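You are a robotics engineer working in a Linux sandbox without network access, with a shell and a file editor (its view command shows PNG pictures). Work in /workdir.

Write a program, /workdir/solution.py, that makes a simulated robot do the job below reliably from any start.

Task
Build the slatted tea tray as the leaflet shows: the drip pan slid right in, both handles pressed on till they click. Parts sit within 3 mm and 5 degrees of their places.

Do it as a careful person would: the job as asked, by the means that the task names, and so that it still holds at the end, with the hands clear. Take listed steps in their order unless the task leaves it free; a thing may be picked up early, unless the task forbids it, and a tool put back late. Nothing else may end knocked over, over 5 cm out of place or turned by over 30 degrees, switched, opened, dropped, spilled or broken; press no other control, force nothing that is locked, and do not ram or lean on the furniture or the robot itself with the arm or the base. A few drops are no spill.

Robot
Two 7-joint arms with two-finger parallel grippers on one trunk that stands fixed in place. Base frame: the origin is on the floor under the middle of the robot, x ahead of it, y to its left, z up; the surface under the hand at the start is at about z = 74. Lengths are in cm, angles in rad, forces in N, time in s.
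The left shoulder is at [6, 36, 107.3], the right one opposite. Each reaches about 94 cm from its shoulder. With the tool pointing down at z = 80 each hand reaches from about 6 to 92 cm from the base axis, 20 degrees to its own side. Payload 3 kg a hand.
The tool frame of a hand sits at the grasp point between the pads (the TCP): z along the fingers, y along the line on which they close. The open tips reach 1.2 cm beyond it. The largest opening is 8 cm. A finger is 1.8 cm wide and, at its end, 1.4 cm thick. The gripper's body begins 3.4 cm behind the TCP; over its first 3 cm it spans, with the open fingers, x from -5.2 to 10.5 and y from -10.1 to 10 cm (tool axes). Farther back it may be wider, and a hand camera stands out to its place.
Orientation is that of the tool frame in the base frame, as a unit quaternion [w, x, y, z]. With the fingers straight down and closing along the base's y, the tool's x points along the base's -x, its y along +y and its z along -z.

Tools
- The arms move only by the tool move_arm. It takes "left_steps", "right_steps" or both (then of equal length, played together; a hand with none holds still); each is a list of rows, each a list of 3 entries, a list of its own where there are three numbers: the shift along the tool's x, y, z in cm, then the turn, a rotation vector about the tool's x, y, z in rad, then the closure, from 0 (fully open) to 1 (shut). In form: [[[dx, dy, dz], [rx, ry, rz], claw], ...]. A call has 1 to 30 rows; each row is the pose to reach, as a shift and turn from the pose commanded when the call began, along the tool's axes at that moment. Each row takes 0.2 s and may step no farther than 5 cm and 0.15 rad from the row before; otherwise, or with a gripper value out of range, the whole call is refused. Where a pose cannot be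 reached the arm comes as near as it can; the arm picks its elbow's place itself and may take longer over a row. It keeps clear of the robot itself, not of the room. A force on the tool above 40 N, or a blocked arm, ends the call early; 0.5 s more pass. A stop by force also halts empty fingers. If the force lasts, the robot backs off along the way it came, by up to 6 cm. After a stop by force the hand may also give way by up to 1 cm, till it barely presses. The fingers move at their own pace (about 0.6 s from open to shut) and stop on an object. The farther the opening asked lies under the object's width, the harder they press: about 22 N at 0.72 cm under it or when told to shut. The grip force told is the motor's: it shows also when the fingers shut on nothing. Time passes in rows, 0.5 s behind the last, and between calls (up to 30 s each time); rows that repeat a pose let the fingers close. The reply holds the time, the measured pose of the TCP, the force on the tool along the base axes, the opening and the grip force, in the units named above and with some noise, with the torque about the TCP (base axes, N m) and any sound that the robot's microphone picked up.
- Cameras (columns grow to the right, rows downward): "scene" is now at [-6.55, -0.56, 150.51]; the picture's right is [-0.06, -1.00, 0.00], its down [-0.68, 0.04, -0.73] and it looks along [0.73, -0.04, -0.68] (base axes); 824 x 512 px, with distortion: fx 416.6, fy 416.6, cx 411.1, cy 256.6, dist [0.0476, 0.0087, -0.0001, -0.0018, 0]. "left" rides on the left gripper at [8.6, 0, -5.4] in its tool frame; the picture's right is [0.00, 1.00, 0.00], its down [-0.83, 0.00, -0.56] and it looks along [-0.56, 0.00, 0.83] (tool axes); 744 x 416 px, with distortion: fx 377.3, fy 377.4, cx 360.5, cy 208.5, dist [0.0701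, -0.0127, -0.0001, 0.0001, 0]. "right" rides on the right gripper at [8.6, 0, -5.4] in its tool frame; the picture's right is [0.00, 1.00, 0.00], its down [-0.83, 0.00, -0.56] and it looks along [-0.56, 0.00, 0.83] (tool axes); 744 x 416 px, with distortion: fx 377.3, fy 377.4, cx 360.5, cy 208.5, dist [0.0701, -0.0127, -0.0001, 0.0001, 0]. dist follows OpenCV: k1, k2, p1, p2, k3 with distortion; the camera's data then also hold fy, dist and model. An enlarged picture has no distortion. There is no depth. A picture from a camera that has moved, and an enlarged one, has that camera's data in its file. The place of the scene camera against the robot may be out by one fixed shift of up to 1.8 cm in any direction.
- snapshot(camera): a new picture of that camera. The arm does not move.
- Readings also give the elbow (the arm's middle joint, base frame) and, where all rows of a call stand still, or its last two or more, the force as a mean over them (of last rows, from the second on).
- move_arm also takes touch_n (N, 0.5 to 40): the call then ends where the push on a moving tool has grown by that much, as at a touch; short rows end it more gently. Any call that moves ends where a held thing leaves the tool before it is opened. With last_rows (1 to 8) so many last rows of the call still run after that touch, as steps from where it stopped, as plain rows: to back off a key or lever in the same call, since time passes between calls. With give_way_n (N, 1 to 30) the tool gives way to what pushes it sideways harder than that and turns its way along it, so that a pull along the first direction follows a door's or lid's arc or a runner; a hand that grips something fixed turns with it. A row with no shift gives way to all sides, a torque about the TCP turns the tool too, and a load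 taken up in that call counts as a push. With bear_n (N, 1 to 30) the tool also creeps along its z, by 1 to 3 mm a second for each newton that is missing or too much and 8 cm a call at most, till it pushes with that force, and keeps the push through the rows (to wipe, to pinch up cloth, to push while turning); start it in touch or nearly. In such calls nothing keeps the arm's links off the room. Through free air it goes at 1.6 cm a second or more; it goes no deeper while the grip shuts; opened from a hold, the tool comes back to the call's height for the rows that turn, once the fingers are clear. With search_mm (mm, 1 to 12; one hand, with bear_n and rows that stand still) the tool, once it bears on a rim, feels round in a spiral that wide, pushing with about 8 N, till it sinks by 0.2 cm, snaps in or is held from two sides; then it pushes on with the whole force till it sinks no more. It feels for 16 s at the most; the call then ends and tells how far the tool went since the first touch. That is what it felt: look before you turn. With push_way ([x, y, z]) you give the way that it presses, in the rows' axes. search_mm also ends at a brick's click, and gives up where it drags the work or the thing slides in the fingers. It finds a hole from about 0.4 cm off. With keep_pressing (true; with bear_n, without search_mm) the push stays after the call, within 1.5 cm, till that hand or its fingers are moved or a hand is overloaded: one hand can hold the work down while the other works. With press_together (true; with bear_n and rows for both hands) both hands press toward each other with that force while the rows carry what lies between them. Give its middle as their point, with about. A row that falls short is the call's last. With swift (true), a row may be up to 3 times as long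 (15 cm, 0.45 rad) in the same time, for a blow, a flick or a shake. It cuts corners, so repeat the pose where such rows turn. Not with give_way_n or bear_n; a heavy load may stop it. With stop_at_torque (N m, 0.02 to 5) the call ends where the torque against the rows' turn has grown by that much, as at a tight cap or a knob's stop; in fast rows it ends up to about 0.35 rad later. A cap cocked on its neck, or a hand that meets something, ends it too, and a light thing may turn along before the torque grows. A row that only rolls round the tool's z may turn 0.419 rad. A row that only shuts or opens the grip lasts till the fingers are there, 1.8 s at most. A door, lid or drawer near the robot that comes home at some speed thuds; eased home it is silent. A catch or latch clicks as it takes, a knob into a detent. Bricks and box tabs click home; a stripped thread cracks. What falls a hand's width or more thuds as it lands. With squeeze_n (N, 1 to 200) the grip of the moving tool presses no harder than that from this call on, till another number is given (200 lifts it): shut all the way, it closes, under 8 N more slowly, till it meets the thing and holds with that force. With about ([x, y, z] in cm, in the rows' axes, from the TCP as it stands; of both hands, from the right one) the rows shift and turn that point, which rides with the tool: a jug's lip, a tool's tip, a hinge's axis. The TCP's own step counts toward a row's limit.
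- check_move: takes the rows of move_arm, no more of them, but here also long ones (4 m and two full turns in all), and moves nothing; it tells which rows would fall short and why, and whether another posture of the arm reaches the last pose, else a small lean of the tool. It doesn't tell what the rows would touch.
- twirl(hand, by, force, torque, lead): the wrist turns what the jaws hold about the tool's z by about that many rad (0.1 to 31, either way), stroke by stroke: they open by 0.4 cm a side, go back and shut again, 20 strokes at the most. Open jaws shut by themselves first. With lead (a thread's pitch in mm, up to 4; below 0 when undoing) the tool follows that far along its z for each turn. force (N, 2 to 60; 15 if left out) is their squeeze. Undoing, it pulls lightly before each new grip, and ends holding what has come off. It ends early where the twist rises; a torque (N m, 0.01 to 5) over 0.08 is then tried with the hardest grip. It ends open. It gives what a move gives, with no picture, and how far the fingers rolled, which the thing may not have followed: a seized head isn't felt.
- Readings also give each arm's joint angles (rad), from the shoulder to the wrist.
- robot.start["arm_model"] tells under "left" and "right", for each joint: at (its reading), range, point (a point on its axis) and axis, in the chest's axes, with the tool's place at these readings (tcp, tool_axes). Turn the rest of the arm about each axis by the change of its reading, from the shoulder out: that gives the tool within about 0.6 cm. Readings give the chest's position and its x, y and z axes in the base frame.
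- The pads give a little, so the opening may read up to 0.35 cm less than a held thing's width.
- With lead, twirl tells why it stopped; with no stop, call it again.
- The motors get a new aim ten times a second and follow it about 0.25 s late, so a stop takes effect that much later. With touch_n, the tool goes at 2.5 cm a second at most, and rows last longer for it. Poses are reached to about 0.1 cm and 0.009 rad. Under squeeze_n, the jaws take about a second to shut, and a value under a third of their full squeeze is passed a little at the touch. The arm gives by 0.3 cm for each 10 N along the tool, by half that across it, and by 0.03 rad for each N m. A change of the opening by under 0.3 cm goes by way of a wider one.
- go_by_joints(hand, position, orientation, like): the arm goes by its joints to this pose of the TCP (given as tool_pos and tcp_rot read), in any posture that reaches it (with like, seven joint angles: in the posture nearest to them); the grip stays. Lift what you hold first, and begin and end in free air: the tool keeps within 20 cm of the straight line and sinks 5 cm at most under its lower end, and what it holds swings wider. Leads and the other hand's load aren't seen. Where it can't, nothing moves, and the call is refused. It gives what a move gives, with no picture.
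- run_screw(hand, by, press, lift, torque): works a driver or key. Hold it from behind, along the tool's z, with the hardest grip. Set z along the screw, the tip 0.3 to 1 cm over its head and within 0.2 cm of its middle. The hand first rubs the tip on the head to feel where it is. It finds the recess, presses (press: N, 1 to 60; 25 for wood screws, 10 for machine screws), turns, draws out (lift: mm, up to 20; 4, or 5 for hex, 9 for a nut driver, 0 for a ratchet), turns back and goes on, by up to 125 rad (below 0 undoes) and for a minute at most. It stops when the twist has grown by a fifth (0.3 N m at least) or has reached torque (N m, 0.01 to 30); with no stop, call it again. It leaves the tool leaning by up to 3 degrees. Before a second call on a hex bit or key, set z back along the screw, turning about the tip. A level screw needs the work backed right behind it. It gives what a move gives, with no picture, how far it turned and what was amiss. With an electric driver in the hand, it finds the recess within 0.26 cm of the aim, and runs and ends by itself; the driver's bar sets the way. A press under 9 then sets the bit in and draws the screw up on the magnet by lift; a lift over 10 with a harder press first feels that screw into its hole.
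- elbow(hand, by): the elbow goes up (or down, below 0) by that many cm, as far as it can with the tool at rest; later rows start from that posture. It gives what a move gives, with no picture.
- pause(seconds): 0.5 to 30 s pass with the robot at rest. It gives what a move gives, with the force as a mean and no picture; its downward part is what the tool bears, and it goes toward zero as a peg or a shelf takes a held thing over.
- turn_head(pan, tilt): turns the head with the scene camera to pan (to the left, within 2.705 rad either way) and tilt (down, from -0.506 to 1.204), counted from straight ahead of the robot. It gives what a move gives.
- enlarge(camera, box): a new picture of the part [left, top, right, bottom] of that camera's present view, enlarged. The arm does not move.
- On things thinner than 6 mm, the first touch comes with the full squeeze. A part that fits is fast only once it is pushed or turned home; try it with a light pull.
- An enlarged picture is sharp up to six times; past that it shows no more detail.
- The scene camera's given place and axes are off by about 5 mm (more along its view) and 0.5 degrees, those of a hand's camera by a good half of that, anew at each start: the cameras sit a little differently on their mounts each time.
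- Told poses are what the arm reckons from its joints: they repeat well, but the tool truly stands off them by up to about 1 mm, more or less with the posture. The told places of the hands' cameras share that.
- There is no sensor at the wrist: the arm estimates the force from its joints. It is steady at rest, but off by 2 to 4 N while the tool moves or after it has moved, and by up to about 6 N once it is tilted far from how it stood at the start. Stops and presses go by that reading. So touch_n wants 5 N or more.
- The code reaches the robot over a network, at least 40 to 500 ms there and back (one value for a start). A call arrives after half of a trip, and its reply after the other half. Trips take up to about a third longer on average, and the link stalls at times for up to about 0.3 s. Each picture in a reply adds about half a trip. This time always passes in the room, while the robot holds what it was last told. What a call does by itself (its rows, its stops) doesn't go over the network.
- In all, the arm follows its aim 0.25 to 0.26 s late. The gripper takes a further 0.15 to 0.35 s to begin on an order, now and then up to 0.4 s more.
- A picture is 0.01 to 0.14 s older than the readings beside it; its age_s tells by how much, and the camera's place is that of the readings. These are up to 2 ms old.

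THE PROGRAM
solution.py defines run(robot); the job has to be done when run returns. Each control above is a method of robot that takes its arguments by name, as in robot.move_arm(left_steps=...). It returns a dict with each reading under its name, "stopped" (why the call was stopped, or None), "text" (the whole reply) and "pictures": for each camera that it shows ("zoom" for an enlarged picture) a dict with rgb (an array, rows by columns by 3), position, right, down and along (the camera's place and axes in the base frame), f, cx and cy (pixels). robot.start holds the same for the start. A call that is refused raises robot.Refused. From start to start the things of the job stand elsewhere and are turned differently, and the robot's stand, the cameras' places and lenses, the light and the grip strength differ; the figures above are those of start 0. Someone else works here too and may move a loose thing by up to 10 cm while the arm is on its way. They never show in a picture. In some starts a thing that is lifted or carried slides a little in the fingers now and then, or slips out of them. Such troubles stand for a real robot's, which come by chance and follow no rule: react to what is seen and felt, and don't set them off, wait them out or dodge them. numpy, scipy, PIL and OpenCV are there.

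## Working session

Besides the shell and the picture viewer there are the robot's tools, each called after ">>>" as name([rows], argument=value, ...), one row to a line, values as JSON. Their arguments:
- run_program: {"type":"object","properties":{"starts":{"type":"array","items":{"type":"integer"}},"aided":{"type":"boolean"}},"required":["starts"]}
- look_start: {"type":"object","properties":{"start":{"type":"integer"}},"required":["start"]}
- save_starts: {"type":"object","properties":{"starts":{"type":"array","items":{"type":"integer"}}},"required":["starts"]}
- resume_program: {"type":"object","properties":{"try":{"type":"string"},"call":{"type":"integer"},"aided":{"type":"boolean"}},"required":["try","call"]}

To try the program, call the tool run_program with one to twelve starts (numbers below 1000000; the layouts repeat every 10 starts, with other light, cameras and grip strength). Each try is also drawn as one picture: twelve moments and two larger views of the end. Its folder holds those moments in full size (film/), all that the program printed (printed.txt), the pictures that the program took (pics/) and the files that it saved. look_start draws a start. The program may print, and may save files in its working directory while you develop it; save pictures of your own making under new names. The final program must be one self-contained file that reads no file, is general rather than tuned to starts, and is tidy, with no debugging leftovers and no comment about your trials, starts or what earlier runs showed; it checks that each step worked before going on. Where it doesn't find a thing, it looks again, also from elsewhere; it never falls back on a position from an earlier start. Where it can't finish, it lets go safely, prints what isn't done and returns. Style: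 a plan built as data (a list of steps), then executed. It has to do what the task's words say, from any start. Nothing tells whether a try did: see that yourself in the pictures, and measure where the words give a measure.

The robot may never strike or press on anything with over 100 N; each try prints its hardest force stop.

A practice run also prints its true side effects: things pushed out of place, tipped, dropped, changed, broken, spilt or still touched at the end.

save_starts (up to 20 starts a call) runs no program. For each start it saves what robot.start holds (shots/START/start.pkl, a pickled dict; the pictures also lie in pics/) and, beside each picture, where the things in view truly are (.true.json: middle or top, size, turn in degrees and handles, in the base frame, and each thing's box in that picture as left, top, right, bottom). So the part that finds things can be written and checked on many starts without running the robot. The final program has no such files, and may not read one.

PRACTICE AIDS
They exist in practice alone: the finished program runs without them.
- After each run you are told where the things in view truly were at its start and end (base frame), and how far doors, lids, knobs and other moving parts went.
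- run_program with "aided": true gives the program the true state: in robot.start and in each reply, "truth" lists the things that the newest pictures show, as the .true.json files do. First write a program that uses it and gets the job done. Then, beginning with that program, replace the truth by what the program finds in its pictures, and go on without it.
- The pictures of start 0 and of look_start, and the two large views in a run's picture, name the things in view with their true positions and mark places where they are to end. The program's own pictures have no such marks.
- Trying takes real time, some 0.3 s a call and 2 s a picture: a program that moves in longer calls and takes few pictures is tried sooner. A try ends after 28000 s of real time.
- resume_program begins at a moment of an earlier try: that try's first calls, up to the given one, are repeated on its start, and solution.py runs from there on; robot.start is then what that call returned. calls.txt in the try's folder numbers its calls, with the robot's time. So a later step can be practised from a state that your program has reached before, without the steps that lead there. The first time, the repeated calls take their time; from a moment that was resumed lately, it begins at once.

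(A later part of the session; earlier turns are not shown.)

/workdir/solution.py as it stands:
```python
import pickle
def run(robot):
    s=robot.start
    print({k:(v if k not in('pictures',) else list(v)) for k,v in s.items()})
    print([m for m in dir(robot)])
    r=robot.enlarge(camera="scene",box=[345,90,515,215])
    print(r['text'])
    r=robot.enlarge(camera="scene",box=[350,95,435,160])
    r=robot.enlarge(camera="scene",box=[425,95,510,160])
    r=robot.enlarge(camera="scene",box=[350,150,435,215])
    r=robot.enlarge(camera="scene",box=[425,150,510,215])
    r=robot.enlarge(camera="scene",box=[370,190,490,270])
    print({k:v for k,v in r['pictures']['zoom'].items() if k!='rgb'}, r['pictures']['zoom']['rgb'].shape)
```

View /workdir/pics/a.png

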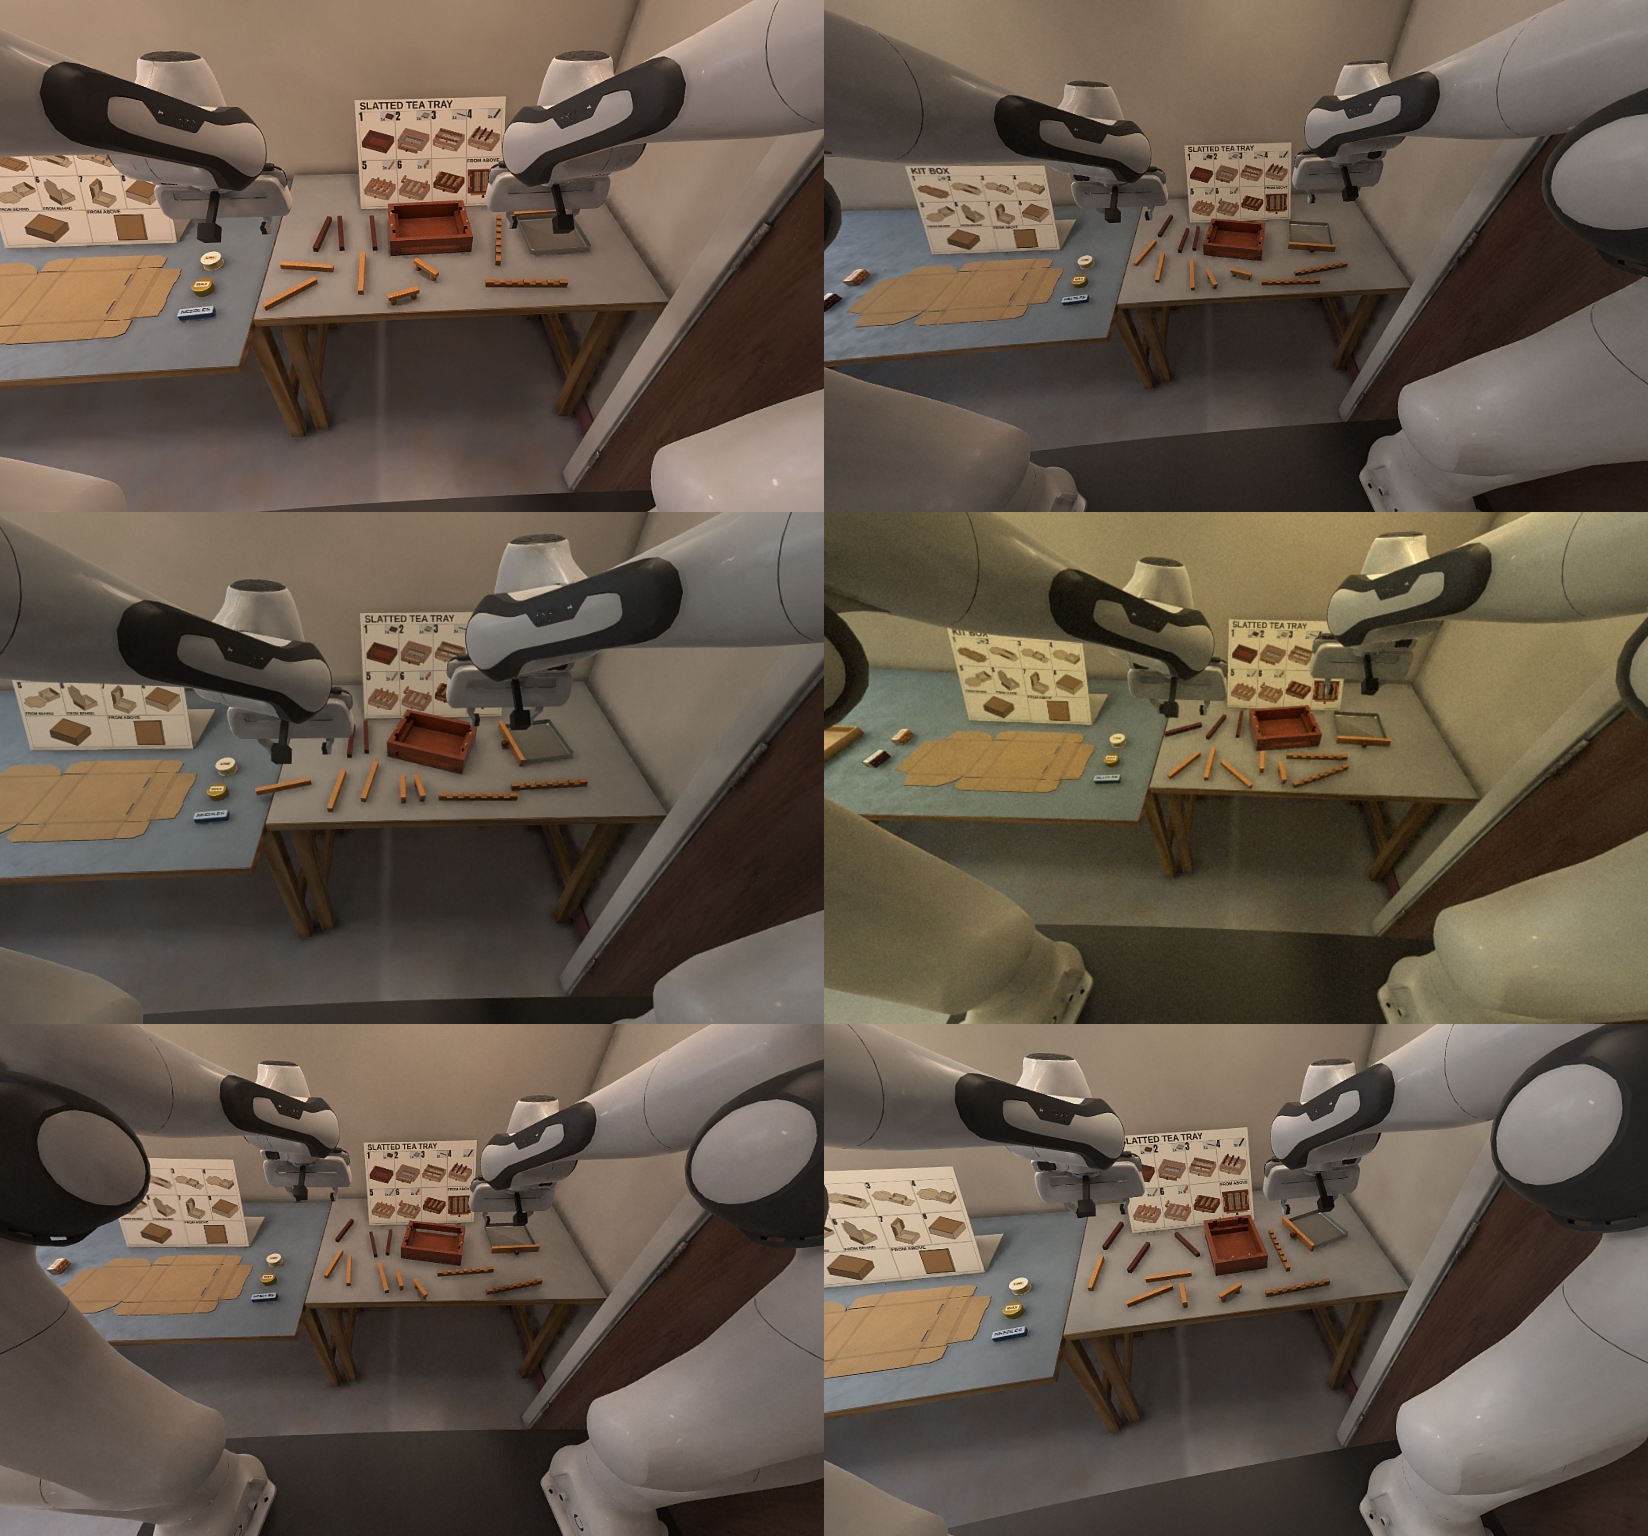

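View /workdir/pics/b.png

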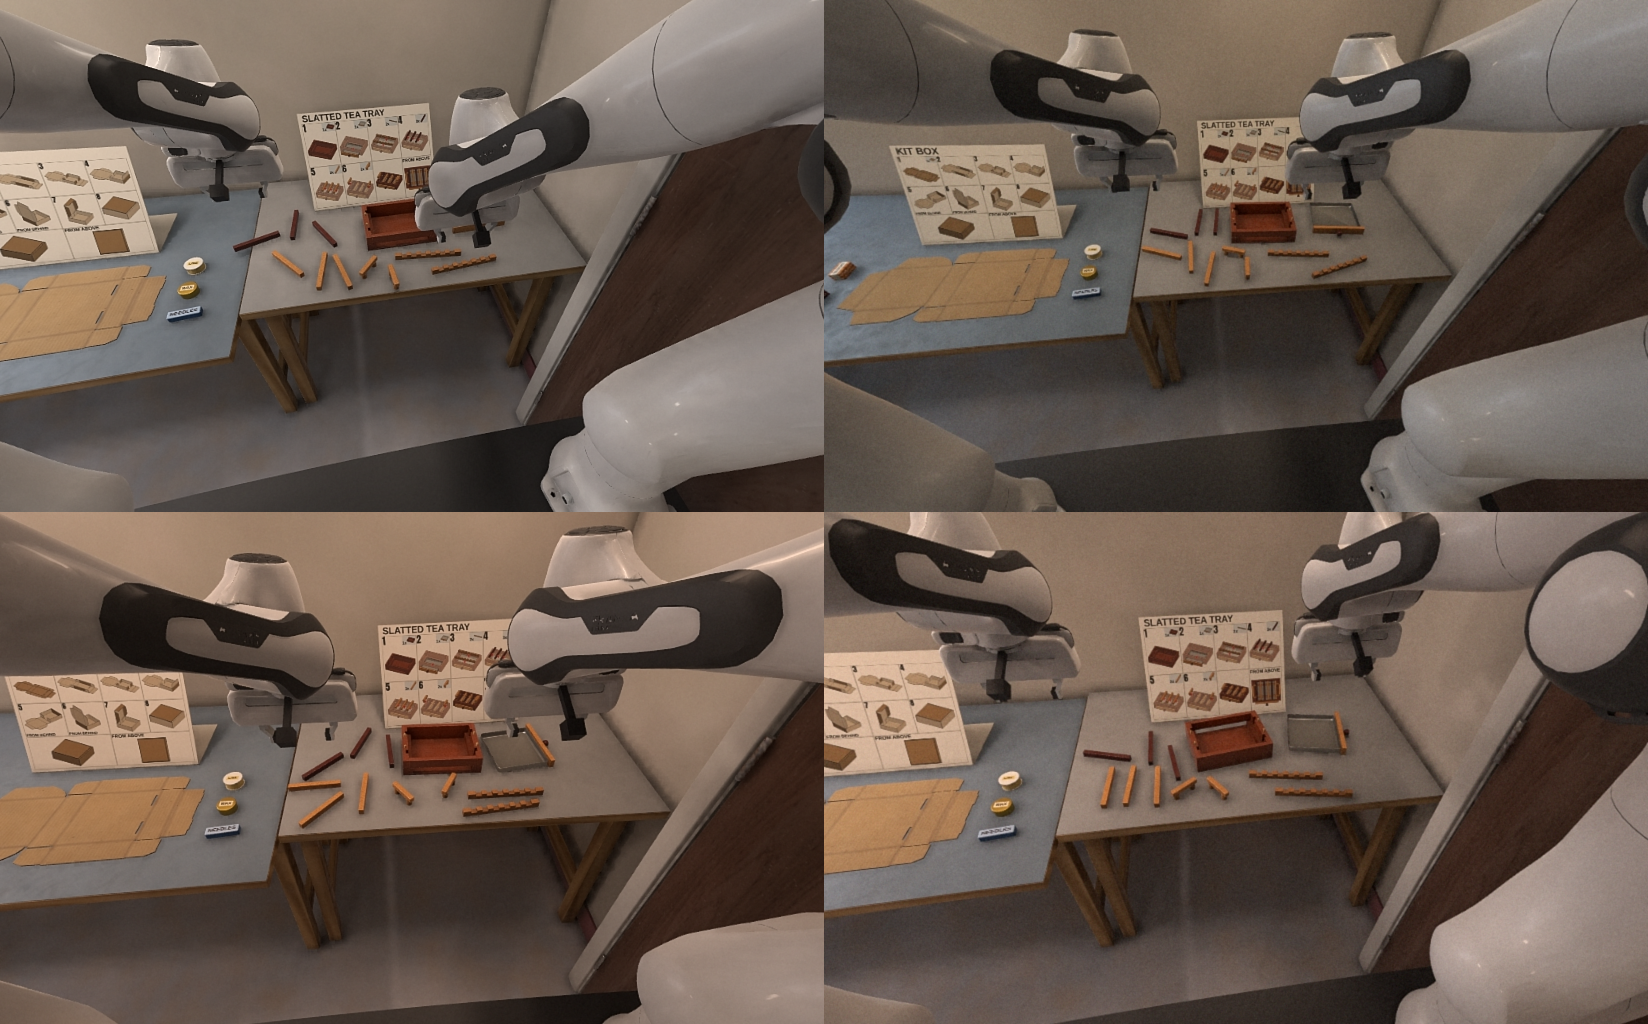

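```bash
cd /workdir; mkdir -p dev; cat > dev/base0.py <<'E'
import numpy as np, pickle, time, cv2
from scipy.spatial.transform import Rotation as Rot
def R_of(q): return Rot.from_quat([q[1],q[2],q[3],q[0]]).as_matrix()
def down(yaw,pitch=0):
    # yaw 0: camera toward robot
    return Rot.from_euler('z',yaw,degrees=True).as_matrix()@np.diag([-1.,1,-1])@Rot.from_euler('y',pitch,degrees=True).as_matrix()
class X:
    def __init__(s,robot):
        s.r=robot; s.last=robot.start; s.claw={'left':0,'right':0}; s.log=[]
    def pose(s,h): return np.array(s.last[h+'_tool_pos']),R_of(s.last[h+'_tcp_rot'])
    def rows(s,h,p,R,step=4.,rs=0.14,claw=None):
        p0,R0=s.pose(h); d=R0.T@(np.array(p,float)-p0); rv=Rot.from_matrix(R0.T@R).as_rotvec()
        n=int(max(1,np.ceil(np.linalg.norm(d)/step),np.ceil(np.linalg.norm(rv)/rs)))
        c=s.claw[h] if claw is None else claw
        return [[(d*k/n).tolist(),(rv*k/n).tolist(),c] for k in range(1,n+1)]
    def go(s,h,p,R,claw=None,step=4.,**kw):
        if claw is not None: s.claw[h]=claw
        rows=s.rows(h,p,R,step=step)
        t=time.time()
        s.last=s.r.move_arm(**{h+'_steps':rows[:30]},**kw)
        q,Q=s.pose(h)
        print('go',h,np.round(p,2),'err',np.round(q-p,2),round(np.degrees(Rot.from_matrix(Q.T@R).magnitude()),2),s.last['stopped'],'t',s.last['time_s'],'real',round(time.time()-t,2),list(s.last.get('pictures',{})),s.last[h+'_joint angles'],s.last[h+'_force'])
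        return s.last
    def keep(s,tag,r,cam):
        s.log.append((tag,dict(r['pictures'][cam]),{k:v for k,v in s.last.items() if k not in('pictures','text')}))
    def save(s): pickle.dump(s.log,open('log.pkl','wb'))
E
cat dev/base0.py > solution.py; cat >> solution.py <<'E'
def run(robot):
    x=X(robot)
    r=x.go('right',[55,-45,105],down(0)); print(r['text'])
    t=time.time()
    r=robot.enlarge(camera="scene",box=[455,150,515,205]); x.keep('leaf',r,'zoom'); print(time.time()-t)
    def view(tag,target,dist,yaw,pitch=0,h='right'):
        R=down(yaw,pitch); al=R@np.array([-.562,0,.827]); c=np.array(target)-dist*al
        p=c-R@np.array([8.6,0,-5.4])
        r=x.go(h,p,R)
        if h not in r.get('pictures',{}): r=robot.snapshot(camera=h)
        x.keep(tag,r,h)
        r=robot.enlarge(camera=h,box=[186,104,558,312]); x.keep(tag+'z',r,'zoom')
    F=[81.6,-9.5,77]
    view('f0',F,30,0)
    view('f1',F,32,0,25)
    view('f2',F,30,0,-20)
    view('f3',F,32,90)
    view('f4',F,32,45)
    view('f5',F,32,-45)
    view('f6',F,32,-90)
    P=[80.8,-42.9,75]
    view('p0',P,30,0)
    view('p1',P,30,0,30)
    view('p2',P,30,90)
    view('p3',P,30,130)
    view('b0',[61.2,-31.4,75],28,0)
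    view('b1',[61.2,-31.4,75],28,0,30)
    view('b2',[61.2,-31.4,75],28,0,-25)
    view('h0',[58.1,-1.9,75.5],20,17)
    view('h1',[58.1,-1.9,75.5],20,17,-25)
    view('h2',[58.1,-1.9,75.5],20,90,0)
    x.save()
E
```

```text
(no output)
```

>>> run_program(starts=[0], aided=true)

```text
start 0: the program ran to its end; ended at 71 s after 53 calls; force stops 0; side effects: none; picture: runs/003_start0/film.png
truly, at the start (base frame, cm): tea tray frame middle [81.6, -9.5, 77.1], turned -89.0 degrees; drip pan middle [80.8, -42.9, 75.3], turned 93.0 degrees; notched bearer middle [61.2, -31.4, 74.9], turned -93.0 degrees; notched bearer middle [77.8, -28.1, 74.9], turned 168.0 degrees; dark slat middle [82.3, 5.6, 74.8], turned -85.0 degrees; pale slat middle [67.1, 8.2, 74.8], turned 90.0 degrees; dark slat middle [82.8, 14.5, 74.8], turned 97.0 degrees; pale slat middle [69.9, 21.9, 74.8], turned 172.0 degrees; dark slat middle [82.7, 19.4, 74.8], turned 79.0 degrees; pale slat middle [61.2, 24.6, 74.8], turned 37.0 degrees; tray handle middle [58.1, -1.9, 75.5], turned 17.0 degrees; tray handle middle [66.4, -7.7, 75.5], turned -48.0 degrees; needle case middle [58.0, 45.5, 72.9], turned -85.0 degrees; wax tin middle [66.0, 46.5, 73.0], turned -90.0 degrees; reel middle [75.0, 47.0, 73.2], turned -90.0 degrees; kit box inner wall middle [66.0, 56.9, 72.1], turned to -0.0 degrees (shut 90.0, open 0.0)
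truly, at the end (base frame, cm): tea tray frame middle [81.6, -9.5, 77.1], turned -89.0 degrees; dark slat middle [82.3, 5.6, 74.8], turned -85.0 degrees; pale slat middle [67.1, 8.2, 74.8], turned 90.0 degrees; dark slat middle [82.8, 14.5, 74.8], turned 97.0 degrees; pale slat middle [69.9, 21.9, 74.8], turned 172.0 degrees; dark slat middle [82.7, 19.4, 74.8], turned 79.0 degrees; pale slat middle [61.2, 24.6, 74.8], turned 37.0 degrees; tray handle middle [58.1, -1.9, 75.5], turned 17.0 degrees; tray handle middle [66.4, -7.7, 75.5], turned -48.0 degrees; needle case middle [58.0, 45.5, 72.9], turned -85.0 degrees; wax tin middle [66.0, 46.5, 73.0], turned -90.0 degrees; reel middle [75.0, 47.0, 73.2], turned -90.0 degrees; kit box inner wall middle [66.0, 56.9, 72.1], turned to -0.0 degrees (shut 90.0, open 0.0); tray leaflet middle [103.1, -11.7, 87.3], turned -90.0 degrees
truly, parts that move: kit box inner wall turns from 90 (shut) to 0 (open) degrees: -0 at the start, -0 to -0 on the way, -0 at the end
 err [-0.08 -0.04 -0.  ] 0.3 None t 12.0 real 2.69 [] [0.433, 0.419, -0.021, 1.997, -0.328, 0.424, 0.693] [0.8, 2.3, 0.0]
go right [ 81.6  -18.88  98.06] err [ 0.01  0.   -0.1 ] 0.4 None t 16.7 real 4.09 [] [0.033, 0.908, 0.353, 0.956, -0.281, 1.321, -1.248] [1.0, 1.3, -0.5]
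go right [ 74.96 -16.14  98.06] err [ 0.07 -0.02  0.01] 0.6 None t 20.1 real 2.27 [] [0.086, 0.63, 0.258, 1.412, -0.166, 1.121, -0.407] [1.2, 2.0, 0.3]
go right [74.96 -2.86 98.06] err [-0.04  0.02 -0.08] 0.37 None t 24.8 real 3.27 [] [0.44, 0.819, 0.016, 1.072, -0.017, 1.257, 1.239] [-0.1, 0.4, 0.8]
go right [81.6  -0.12 98.06] err [-3.56 -1.44 -0.03] 23.1 None t 28.0 real 2.22 [] [0.456, 1.145, -0.035, 0.487, 0.033, 1.508, 1.607] [-1.1, 0.5, 0.3]
go right [ 72.54 -42.9   94.41] err [0.06 0.16 0.03] 0.23 None t 33.6 real 4.09 [] [-0.15, 0.494, 0.058, 1.712, -0.033, 0.932, -0.082] [0.8, 2.0, -0.5]
go right [ 83.35 -42.9   95.94] err [-4.53 -0.08 -0.6 ] 11.95 None t 37.8 real 3.11 [] [-0.099, 1.14, 0.042, 0.522, -0.068, 1.792, -0.079] [1.0, 1.0, 0.5]
go right [ 80.8  -51.16  94.41] err [-0.5   2.72  0.38] 27.6 stopped in row 10 (right hand): the arm was blocked (forearm on something outside); the commanded pose is now the measured one t 42.0 real 3.77 [] [-0.26, 0.864, 0.183, 1.072, -0.211, 1.3, -1.168] [0.4, 0.8, -0.7]
go right [ 86.11 -49.23  94.41] err [-5.61  0.72  0.37] 64.65 stopped in row 2 (right hand): the arm was blocked (forearm on something outside); the commanded pose is now the measured one t 45.6 real 2.71 [] [-0.199, 0.862, 0.082, 1.063, -0.134, 1.292, -1.246] [-0.5, -0.1, -0.7]
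go right [ 54.06 -31.4   92.76] err [-0.05  0.01 -0.05] 0.23 None t 49.6 real 3.2 [] [0.038, 0.031, 0.059, 2.447, -0.01, 0.663, 0.103] [1.6, 0.0, -0.1]
go right [ 63.9  -31.4   93.95] err [-0.01 -0.06  0.06] 0.37 None t 52.7 real 2.56 [] [0.026, 0.565, 0.049, 1.56, 0.014, 1.543, 0.068] [-1.1, 1.4, -0.3]
go right [ 47.23 -31.4   88.08] err [ 0.06  0.01 -0.05] 0.32 None t 58.4 real 4.98 [] [1.881, 0.639, -1.452, 2.714, 1.78, 0.405, -1.126] [1.5, 1.4, 0.1]
go right [55.58 -2.67 86.64] err [-0.09  0.   -0.16] 0.57 None t 62.3 real 2.97 [] [1.627, 0.901, -1.141, 1.965, 0.998, 1.005, -0.307] [-1.8, 1.6, 0.0]
go right [51.31 -3.98 84.48] err [0.05 0.07 0.07] 0.42 None t 65.5 real 2.21 [] [1.826, 0.81, -1.033, 2.274, 1.564, 0.367, -0.703] [1.3, 2.2, -0.6]
go right [58.1  -4.54 86.64] err [ 0.04  0.02 -0.04] 0.23 None t 69.8 real 3.05 [] [1.492, 0.829, -1.047, 1.934, 0.902, 0.948, -1.583] [1.0, 0.7, 0.1]
```

```bash
cd /workdir; head -50 runs/003_start0/printed.txt | cut -c1-300; ls runs/003_start0 runs/003_start0/film; cat runs/003_start0/calls.txt | cut -c1-150 | head -12
```

```text
go right [ 55 -45 105] err [-0.02 -0.06  0.06] 0.23 None t 1.8 real 2.02 [] [-0.072, -0.124, -0.11, 2.267, -0.012, 0.998, -0.175] [-0.9, 1.3, -1.7]
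time_s: 1.8
left_tool_pos: [52.7, 26.92, 101.59]
left_tcp_rot: [0.0, -0.001, 1.0, 0.0]
left_force: [0.4, -1.1, -0.7]
left_moment: [0.07, 0.09, 0.11]
left_gripper_width: 8.01
left_finger_force: 0.0
left_joint angles: [0.106, -0.145, 0.086, 2.388, 0.016, 0.897, 0.182]
left_elbow: [9.49, 34.91, 139.81]
right_tool_pos: [54.98, -45.06, 105.06]
right_tcp_rot: [0.0, 0.0, 1.0, 0.002]
right_force: [-0.9, 1.3, -1.7]
right_moment: [-0.14, -0.13, -0.12]
right_gripper_width: 8.01
right_finger_force: 0.0
right_joint angles: [-0.072, -0.124, -0.11, 2.267, -0.012, 0.998, -0.175]
right_elbow: [10.1, -37.19, 139.71]
right joints allow a turn about the tool's z of: [2.269, -3.491]
chest position: [-0.03, 0.0, 107.3]
chest axes: [[1.0, 0.0, 0.0001], [0.0, 1.0, -0.0001], [-0.0001, 0.0001, 1.0]]
head pan, tilt: [-0.056, 0.752]
1.662567377090454
go right [73.34 -9.5  96.41] err [ 0.03  0.04 -0.1 ] 0.26 None t 5.6 real 3.62 [] [0.295, 0.656, 0.108, 1.395, -0.079, 1.096, 0.419] [-1.0, 1.7, -0.2]
go right [ 82.    -9.5  100.06] err [-5.01  0.02 -2.2 ] 14.56 None t 8.4 real 1.79 [] [0.298, 1.066, 0.117, 0.611, -0.038, 1.641, 0.363] [-0.9, 1.3, -0.3]
go right [67.2  -9.5  92.41] err [-0.08 -0.04 -0.  ] 0.3 None t 12.0 real 2.69 [] [0.433, 0.419, -0.021, 1.997, -0.328, 0.424, 0.693] [0.8, 2.3, 0.0]
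go right [ 81.6  -18.88  98.06] err [ 0.01  0.   -0.1 ] 0.4 None t 16.7 real 4.09 [] [0.033, 0.908, 0.353, 0.956, -0.281, 1.321, -1.248] [1.0, 1.3, -0.5]
go right [ 74.96 -16.14  98.06] err [ 0.07 -0.02  0.01] 0.6 None t 20.1 real 2.27 [] [0.086, 0.63, 0.258, 1.412, -0.166, 1.121, -0.407] [1.2, 2.0, 0.3]
go right [74.96 -2.86 98.06] err [-0.04  0.02 -0.08] 0.37 None t 24.8 real 3.27 [] [0.44, 0.819, 0.016, 1.072, -0.017, 1.257, 1.239] [-0.1, 0.4, 0.8]
go right [81.6  -0.12 98.06] err [-3.56 -1.44 -0.03] 23.1 None t 28.0 real 2.22 [] [0.456, 1.145, -0.035, 0.487, 0.033, 1.508, 1.607] [-1.1, 0.5, 0.3]
go right [ 72.54 -42.9   94.41] err [0.06 0.16 0.03] 0.23 None t 33.6 real 4.09 [] [-0.15, 0.494, 0.058, 1.712, -0.033, 0.932, -0.082] [0.8, 2.0, -0.5]
go right [ 83.35 -42.9   95.94] err [-4.53 -0.08 -0.6 ] 11.95 None t 37.8 real 3.11 [] [-0.099, 1.14, 0.042, 0.522, -0.068, 1.792, -0.079] [1.0, 1.0, 0.5]
go right [ 80.8  -51.16  94.41] err [-0.5   2.72  0.38] 27.6 stopped in row 10 (right hand): the arm was blocked (forearm on something outside); the commanded pose is now the measured one t 42.0 real 3.77 [] [-0.26, 0.864, 0.183, 1.072, -0.211, 1.3, -1.168] [0.4, 0.8, -0.7]
go right [ 86.11 -49.23  94.41] err [-5.61  0.72  0.37] 64.65 stopped in row 2 (right hand): the arm was blocked (forearm on something outside); the commanded pose is now the measured one t 45.6 real 2.71 [] [-0.199, 0.862, 0.082, 1.063, -0.134, 1.292, -1.246] [-0.5, -0.1, -0.7]
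go right [ 54.06 -31.4   92.76] err [-0.05  0.01 -0.05] 0.23 None t 49.6 real 3.2 [] [0.038, 0.031, 0.059, 2.447, -0.01, 0.663, 0.103] [1.6, 0.0, -0.1]
go right [ 63.9  -31.4   93.95] err [-0.01 -0.06  0.06] 0.37 None t 52.7 real 2.56 [] [0.026, 0.565, 0.049, 1.56, 0.014, 1.543, 0.068] [-1.1, 1.4, -0.3]
go right [ 47.23 -31.4   88.08] err [ 0.06  0.01 -0.05] 0.32 None t 58.4 real 4.98 [] [1.881, 0.639, -1.452, 2.714, 1.78, 0.405, -1.126] [1.5, 1.4, 0.1]
go right [55.58 -2.67 86.64] err [-0.09  0.   -0.16] 0.57 None t 62.3 real 2.97 [] [1.627, 0.901, -1.141, 1.965, 0.998, 1.005, -0.307] [-1.8, 1.6, 0.0]
go right [51.31 -3.98 84.48] err [0.05 0.07 0.07] 0.42 None t 65.5 real 2.21 [] [1.826, 0.81, -1.033, 2.274, 1.564, 0.367, -0.703] [1.3, 2.2, -0.6]
go right [58.1  -4.54 86.64] err [ 0.04  0.02 -0.04] 0.23 None t 69.8 real 3.05 [] [1.492, 0.829, -1.047, 1.934, 0.902, 0.948, -1.583] [1.0, 0.7, 0.1]
runs/003_start0:
calls.txt
film
film.png
log.pkl
pics
printed.txt
solution.py

runs/003_start0/film:
00_0s.png
01_6s.png
02_12s.png
03_17s.png
04_25s.png
05_34s.png
06_46s.png
07_51s.png
08_58s.png
09_66s.png
10_71s.png
11_71s.png
1 1.8 s move_arm
2 2.2 s enlarge
3 5.6 s move_arm
4 6.1 s snapshot
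5 6.7 s enlarge
6 8.4 s move_arm
7 8.9 s snapshot
8 9.6 s enlarge
9 12.0 s move_arm
10 12.5 s snapshot
11 13.1 s enlarge
12 16.7 s move_arm
```

View /workdir/runs/003_start0/film.png

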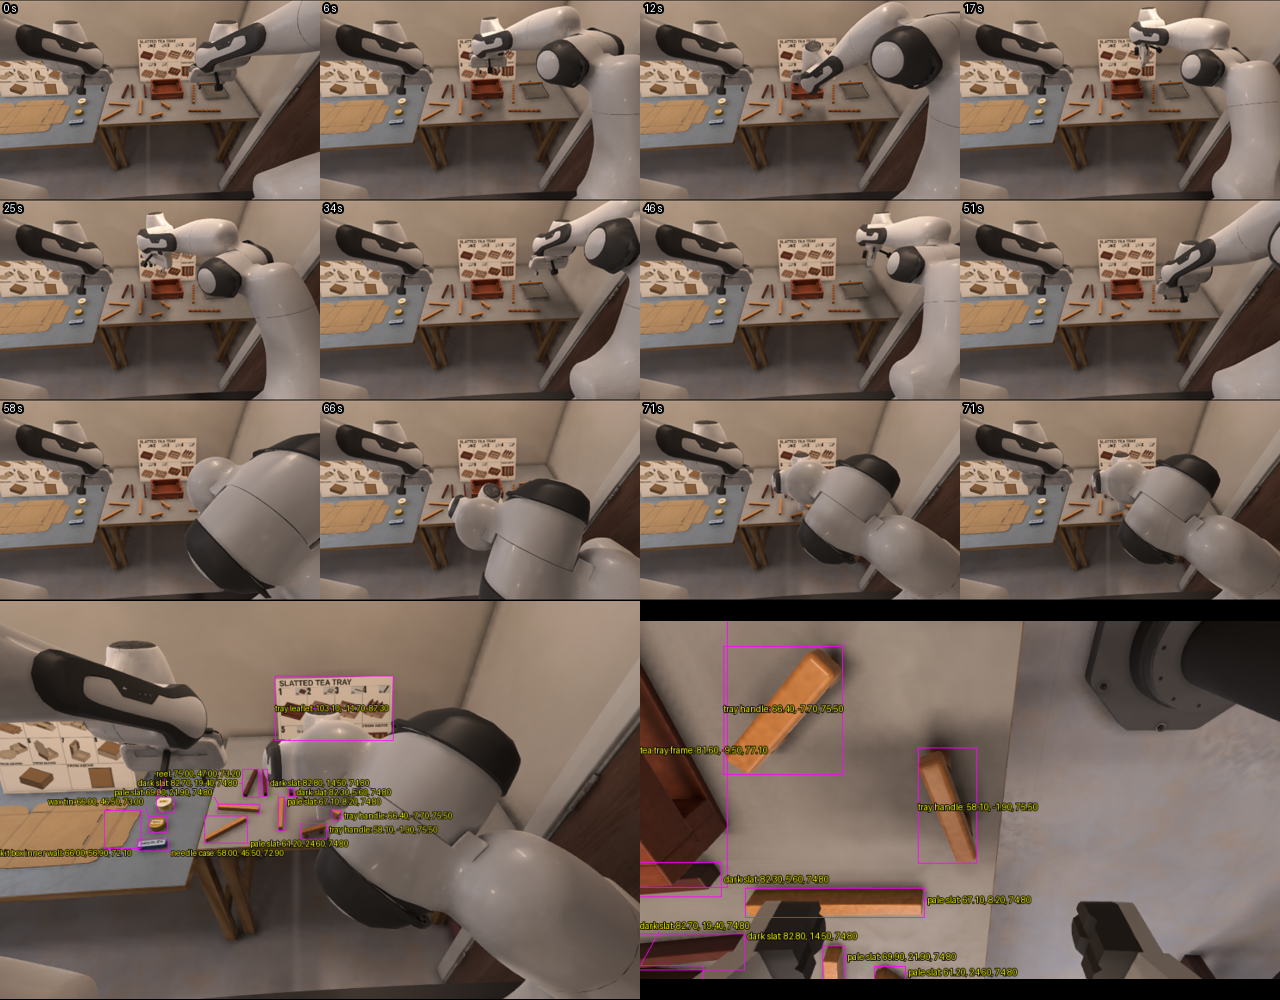

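```bash
cd /workdir; cat > dev/show.py <<'E'
import pickle,sys,cv2,numpy as np
def load(run): return pickle.load(open(f'/workdir/runs/{run}/log.pkl','rb'))
def sheet(ims,cols,out,scale=1):
    h=max(i.shape[0] for i in ims); w=max(i.shape[1] for i in ims)
    ims=[cv2.copyMakeBorder(i,0,h-i.shape[0],0,w-i.shape[1],cv2.BORDER_CONSTANT) for i in ims]
    while len(ims)%cols: ims.append(np.zeros_like(ims[0]))
    S=np.vstack([np.hstack(ims[i:i+cols]) for i in range(0,len(ims),cols)])
    if scale!=1: S=cv2.resize(S,None,fx=scale,fy=scale,interpolation=cv2.INTER_AREA if scale<1 else cv2.INTER_CUBIC)
    cv2.imwrite(out,S)
if __name__=='__main__':
    L={t:p for t,p,_ in load(sys.argv[1])}
    ims=[]
    for t in sys.argv[3:]:
        im=np.ascontiguousarray(L[t]['rgb'][:,:,::-1]); cv2.putText(im,t,(5,20),0,.7,(0,255,255),2); ims.append(im)
    sheet(ims,2,sys.argv[2])
E
python3 dev/show.py 003_start0 pics/a.png f0z f1z f2z f3z f4z f6z; python3 dev/show.py 003_start0 pics/b.png p0z p1z p2z p2 b0z b2z h1z h2z;  python3 dev/show.py 003_start0 pics/c.png leaf f0
```

```text
(no output)
```

View /workdir/pics/a.png

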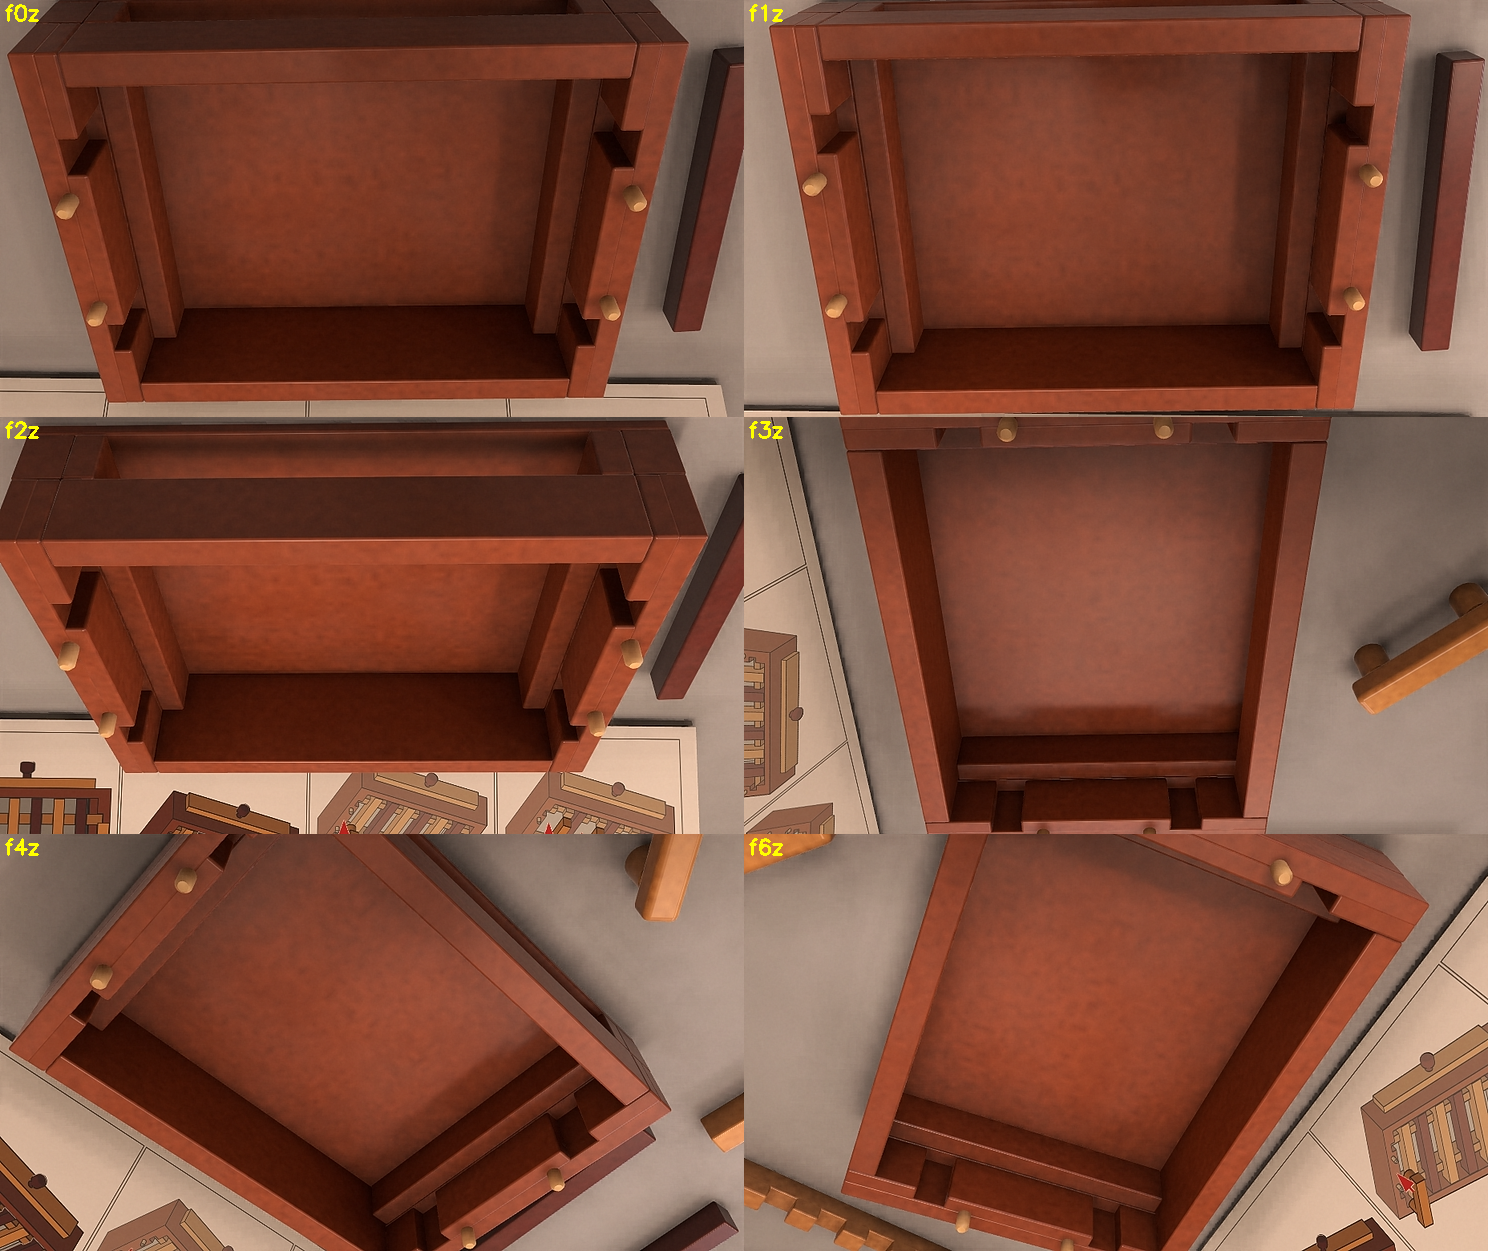

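View /workdir/pics/b.png

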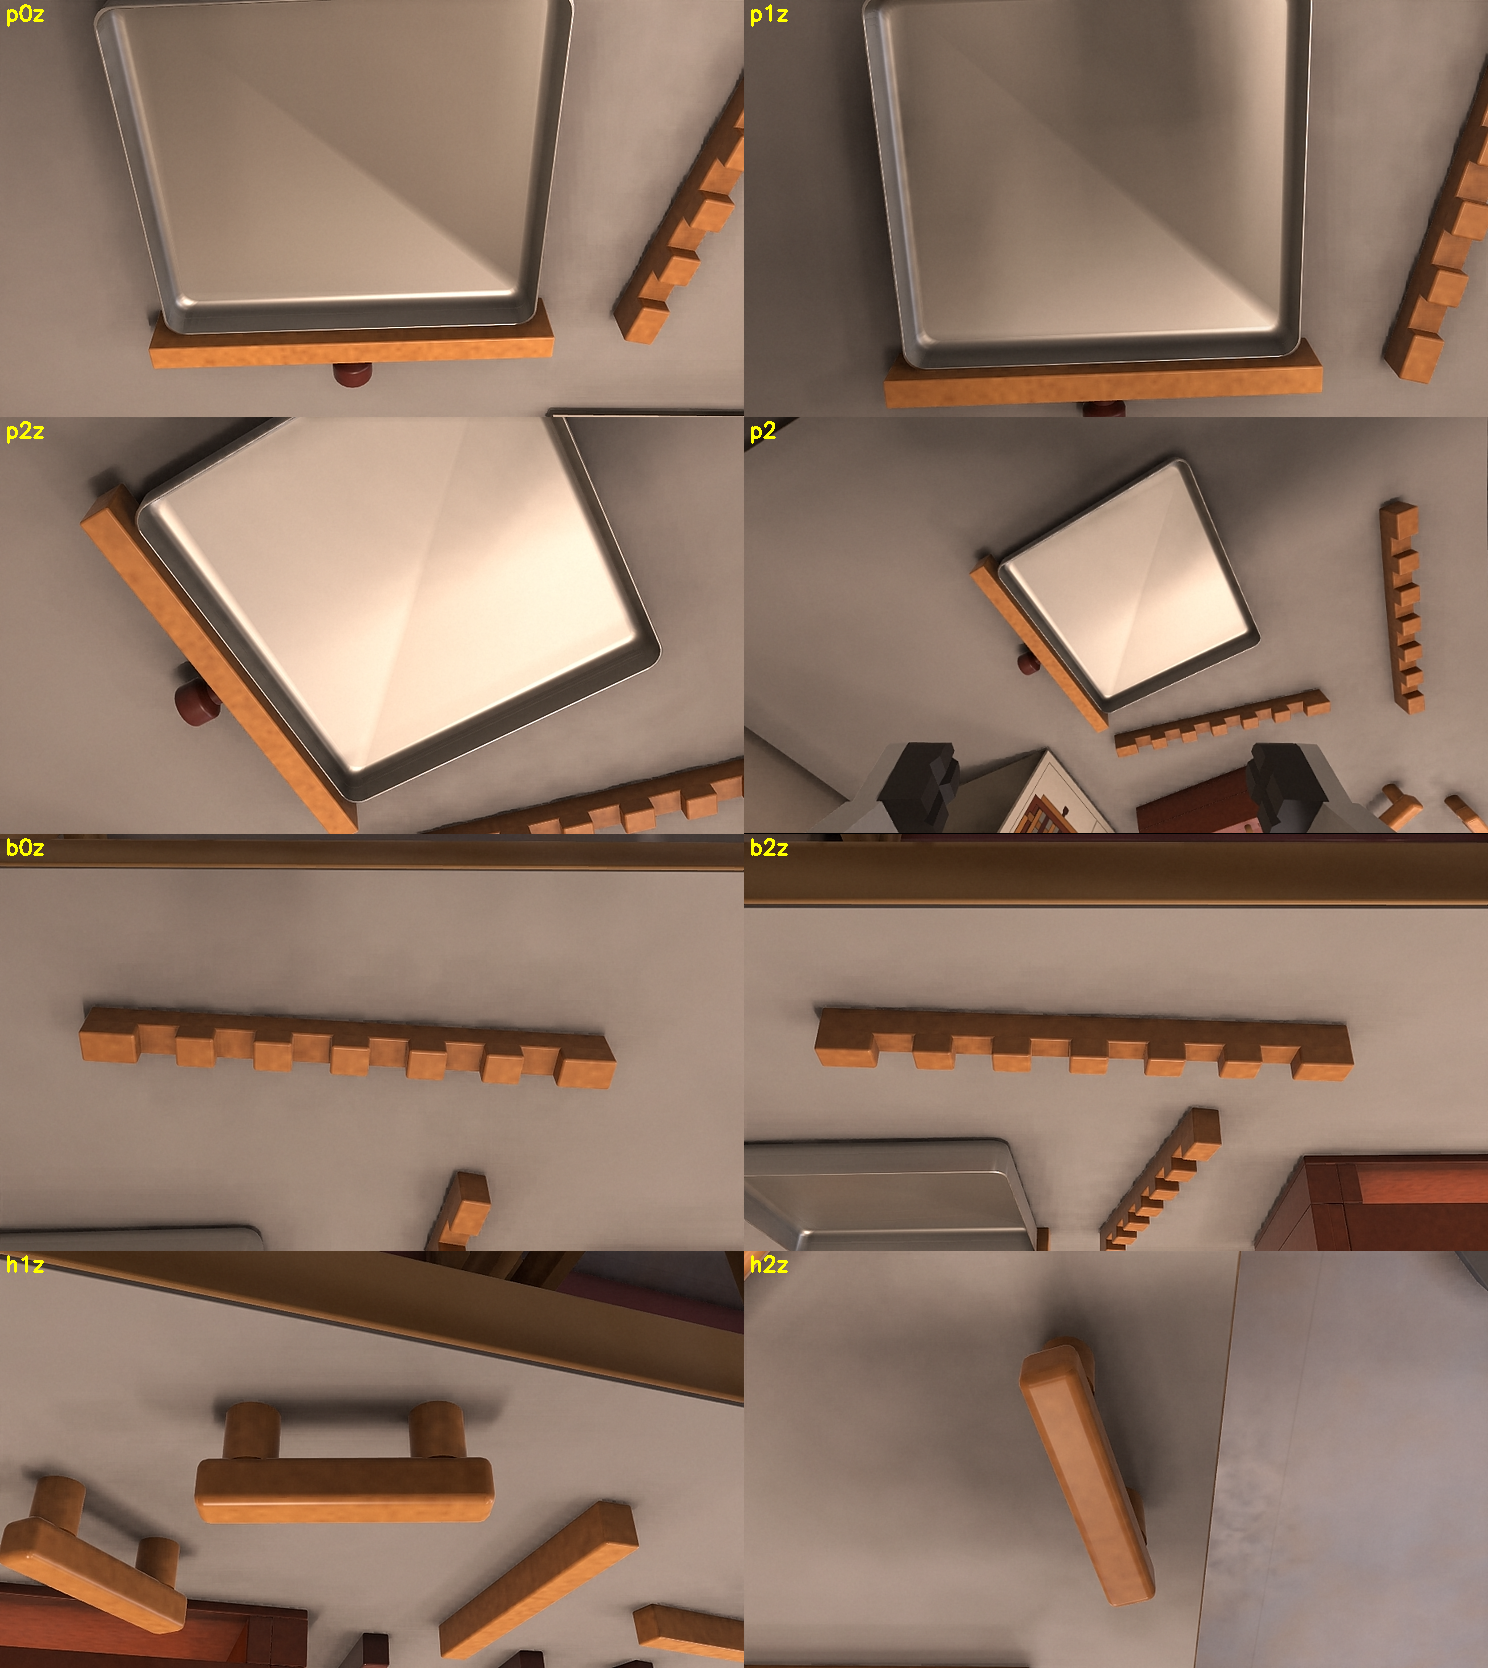

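View /workdir/pics/c.png

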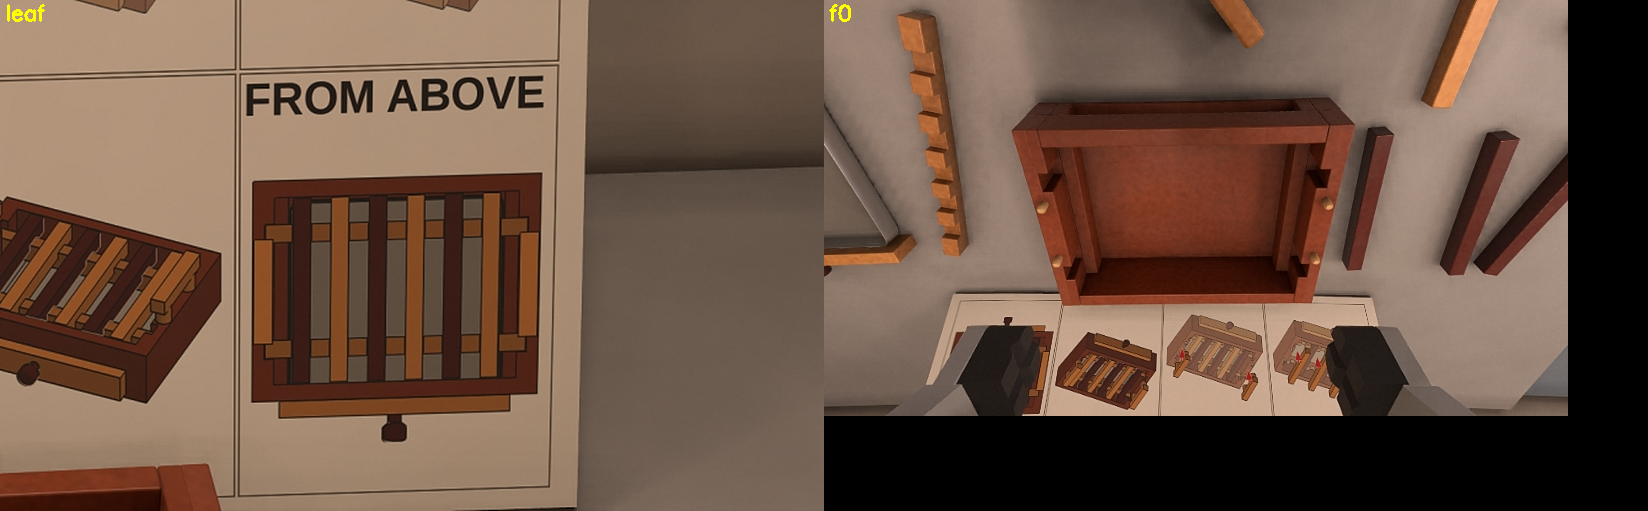

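```bash
cd /workdir; cat > dev/m1.py <<'E'
import sys; sys.path.insert(0,'dev')
from show import *
L={t:p for t,p,_ in load('003_start0')}
def ray(p,u,v):
    d=p['along']+p['right']*(u-p['cx'])/p['f']+p['down']*(v-p['cy'])/p['f']; return p['position'],d/np.linalg.norm(d)
def tri(*obs):
    A=np.zeros((3,3));b=np.zeros(3)
    for t,u,v in obs:
        o,d=ray(L[t],u,v);M=np.eye(3)-np.outer(d,d);A+=M;b+=M@o
    return np.linalg.solve(A,b)
def pl(t,u,v,z):
    o,d=ray(L[t],u,v);return o+d*(z-o[2])/d[2]
for k in ('f0z','f0'): print({a:b for a,b in L[k].items() if a!='rgb'})
print(tri(('f0z',688,42),('f1z',667,15),('f2z',707,118)))
print(tri(('f0z',106,402),('f1z',99,414),('f2z',126,354)))
print(tri(('f0z',603,398),('f1z',610,409),('f2z',583,354)))
for z in (79,79.2,79.4):
    P=[pl('f0z',*q,z) for q in ((8,56),(688,42),(603,398),(106,402))]
    print(z,[round(np.linalg.norm(P[i]-P[i-1]),2) for i in range(4)],np.mean(P,0))
E
python3 dev/m1.py
```

```text
{'position': array([ 64.78,  -9.38, 101.56]), 'right': array([-2.0e-04,  1.0e+00, -3.3e-03]), 'down': array([0.8261, 0.0021, 0.5635]), 'along': array([ 0.5635, -0.0027, -0.8261]), 'f': 760.4, 'cx': 349.8, 'cy': 209.3, 'age_s': 0.033}
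{'position': array([ 64.78,  -9.36, 101.55]), 'right': array([-3.0e-04,  1.0e+00, -3.6e-03]), 'down': array([0.8264, 0.0023, 0.5631]), 'along': array([ 0.5631, -0.0029, -0.8264]), 'f': 377.3, 'cx': 360.5, 'cy': 208.5, 'fy': 377.4, 'dist': array([ 0.0701, -0.0127, -0.0001,  0.0001,  0.    ]), 'model': 'radial', 'age_s': 0.039}
[73.6911869   0.94221592 79.31988018]
[ 89.94200468 -19.8275292   79.33075231]
[89.57557738  1.30559955 79.36928514]
79 [np.float64(16.01), np.float64(21.36), np.float64(16.18), np.float64(21.53)] [82.12377431 -9.43753456 79.        ]
79.2 [np.float64(15.87), np.float64(21.17), np.float64(16.03), np.float64(21.34)] [81.97001745 -9.4370245  79.2       ]
79.4 [np.float64(15.73), np.float64(20.98), np.float64(15.89), np.float64(21.15)] [81.81626059 -9.43651444 79.4       ]
```

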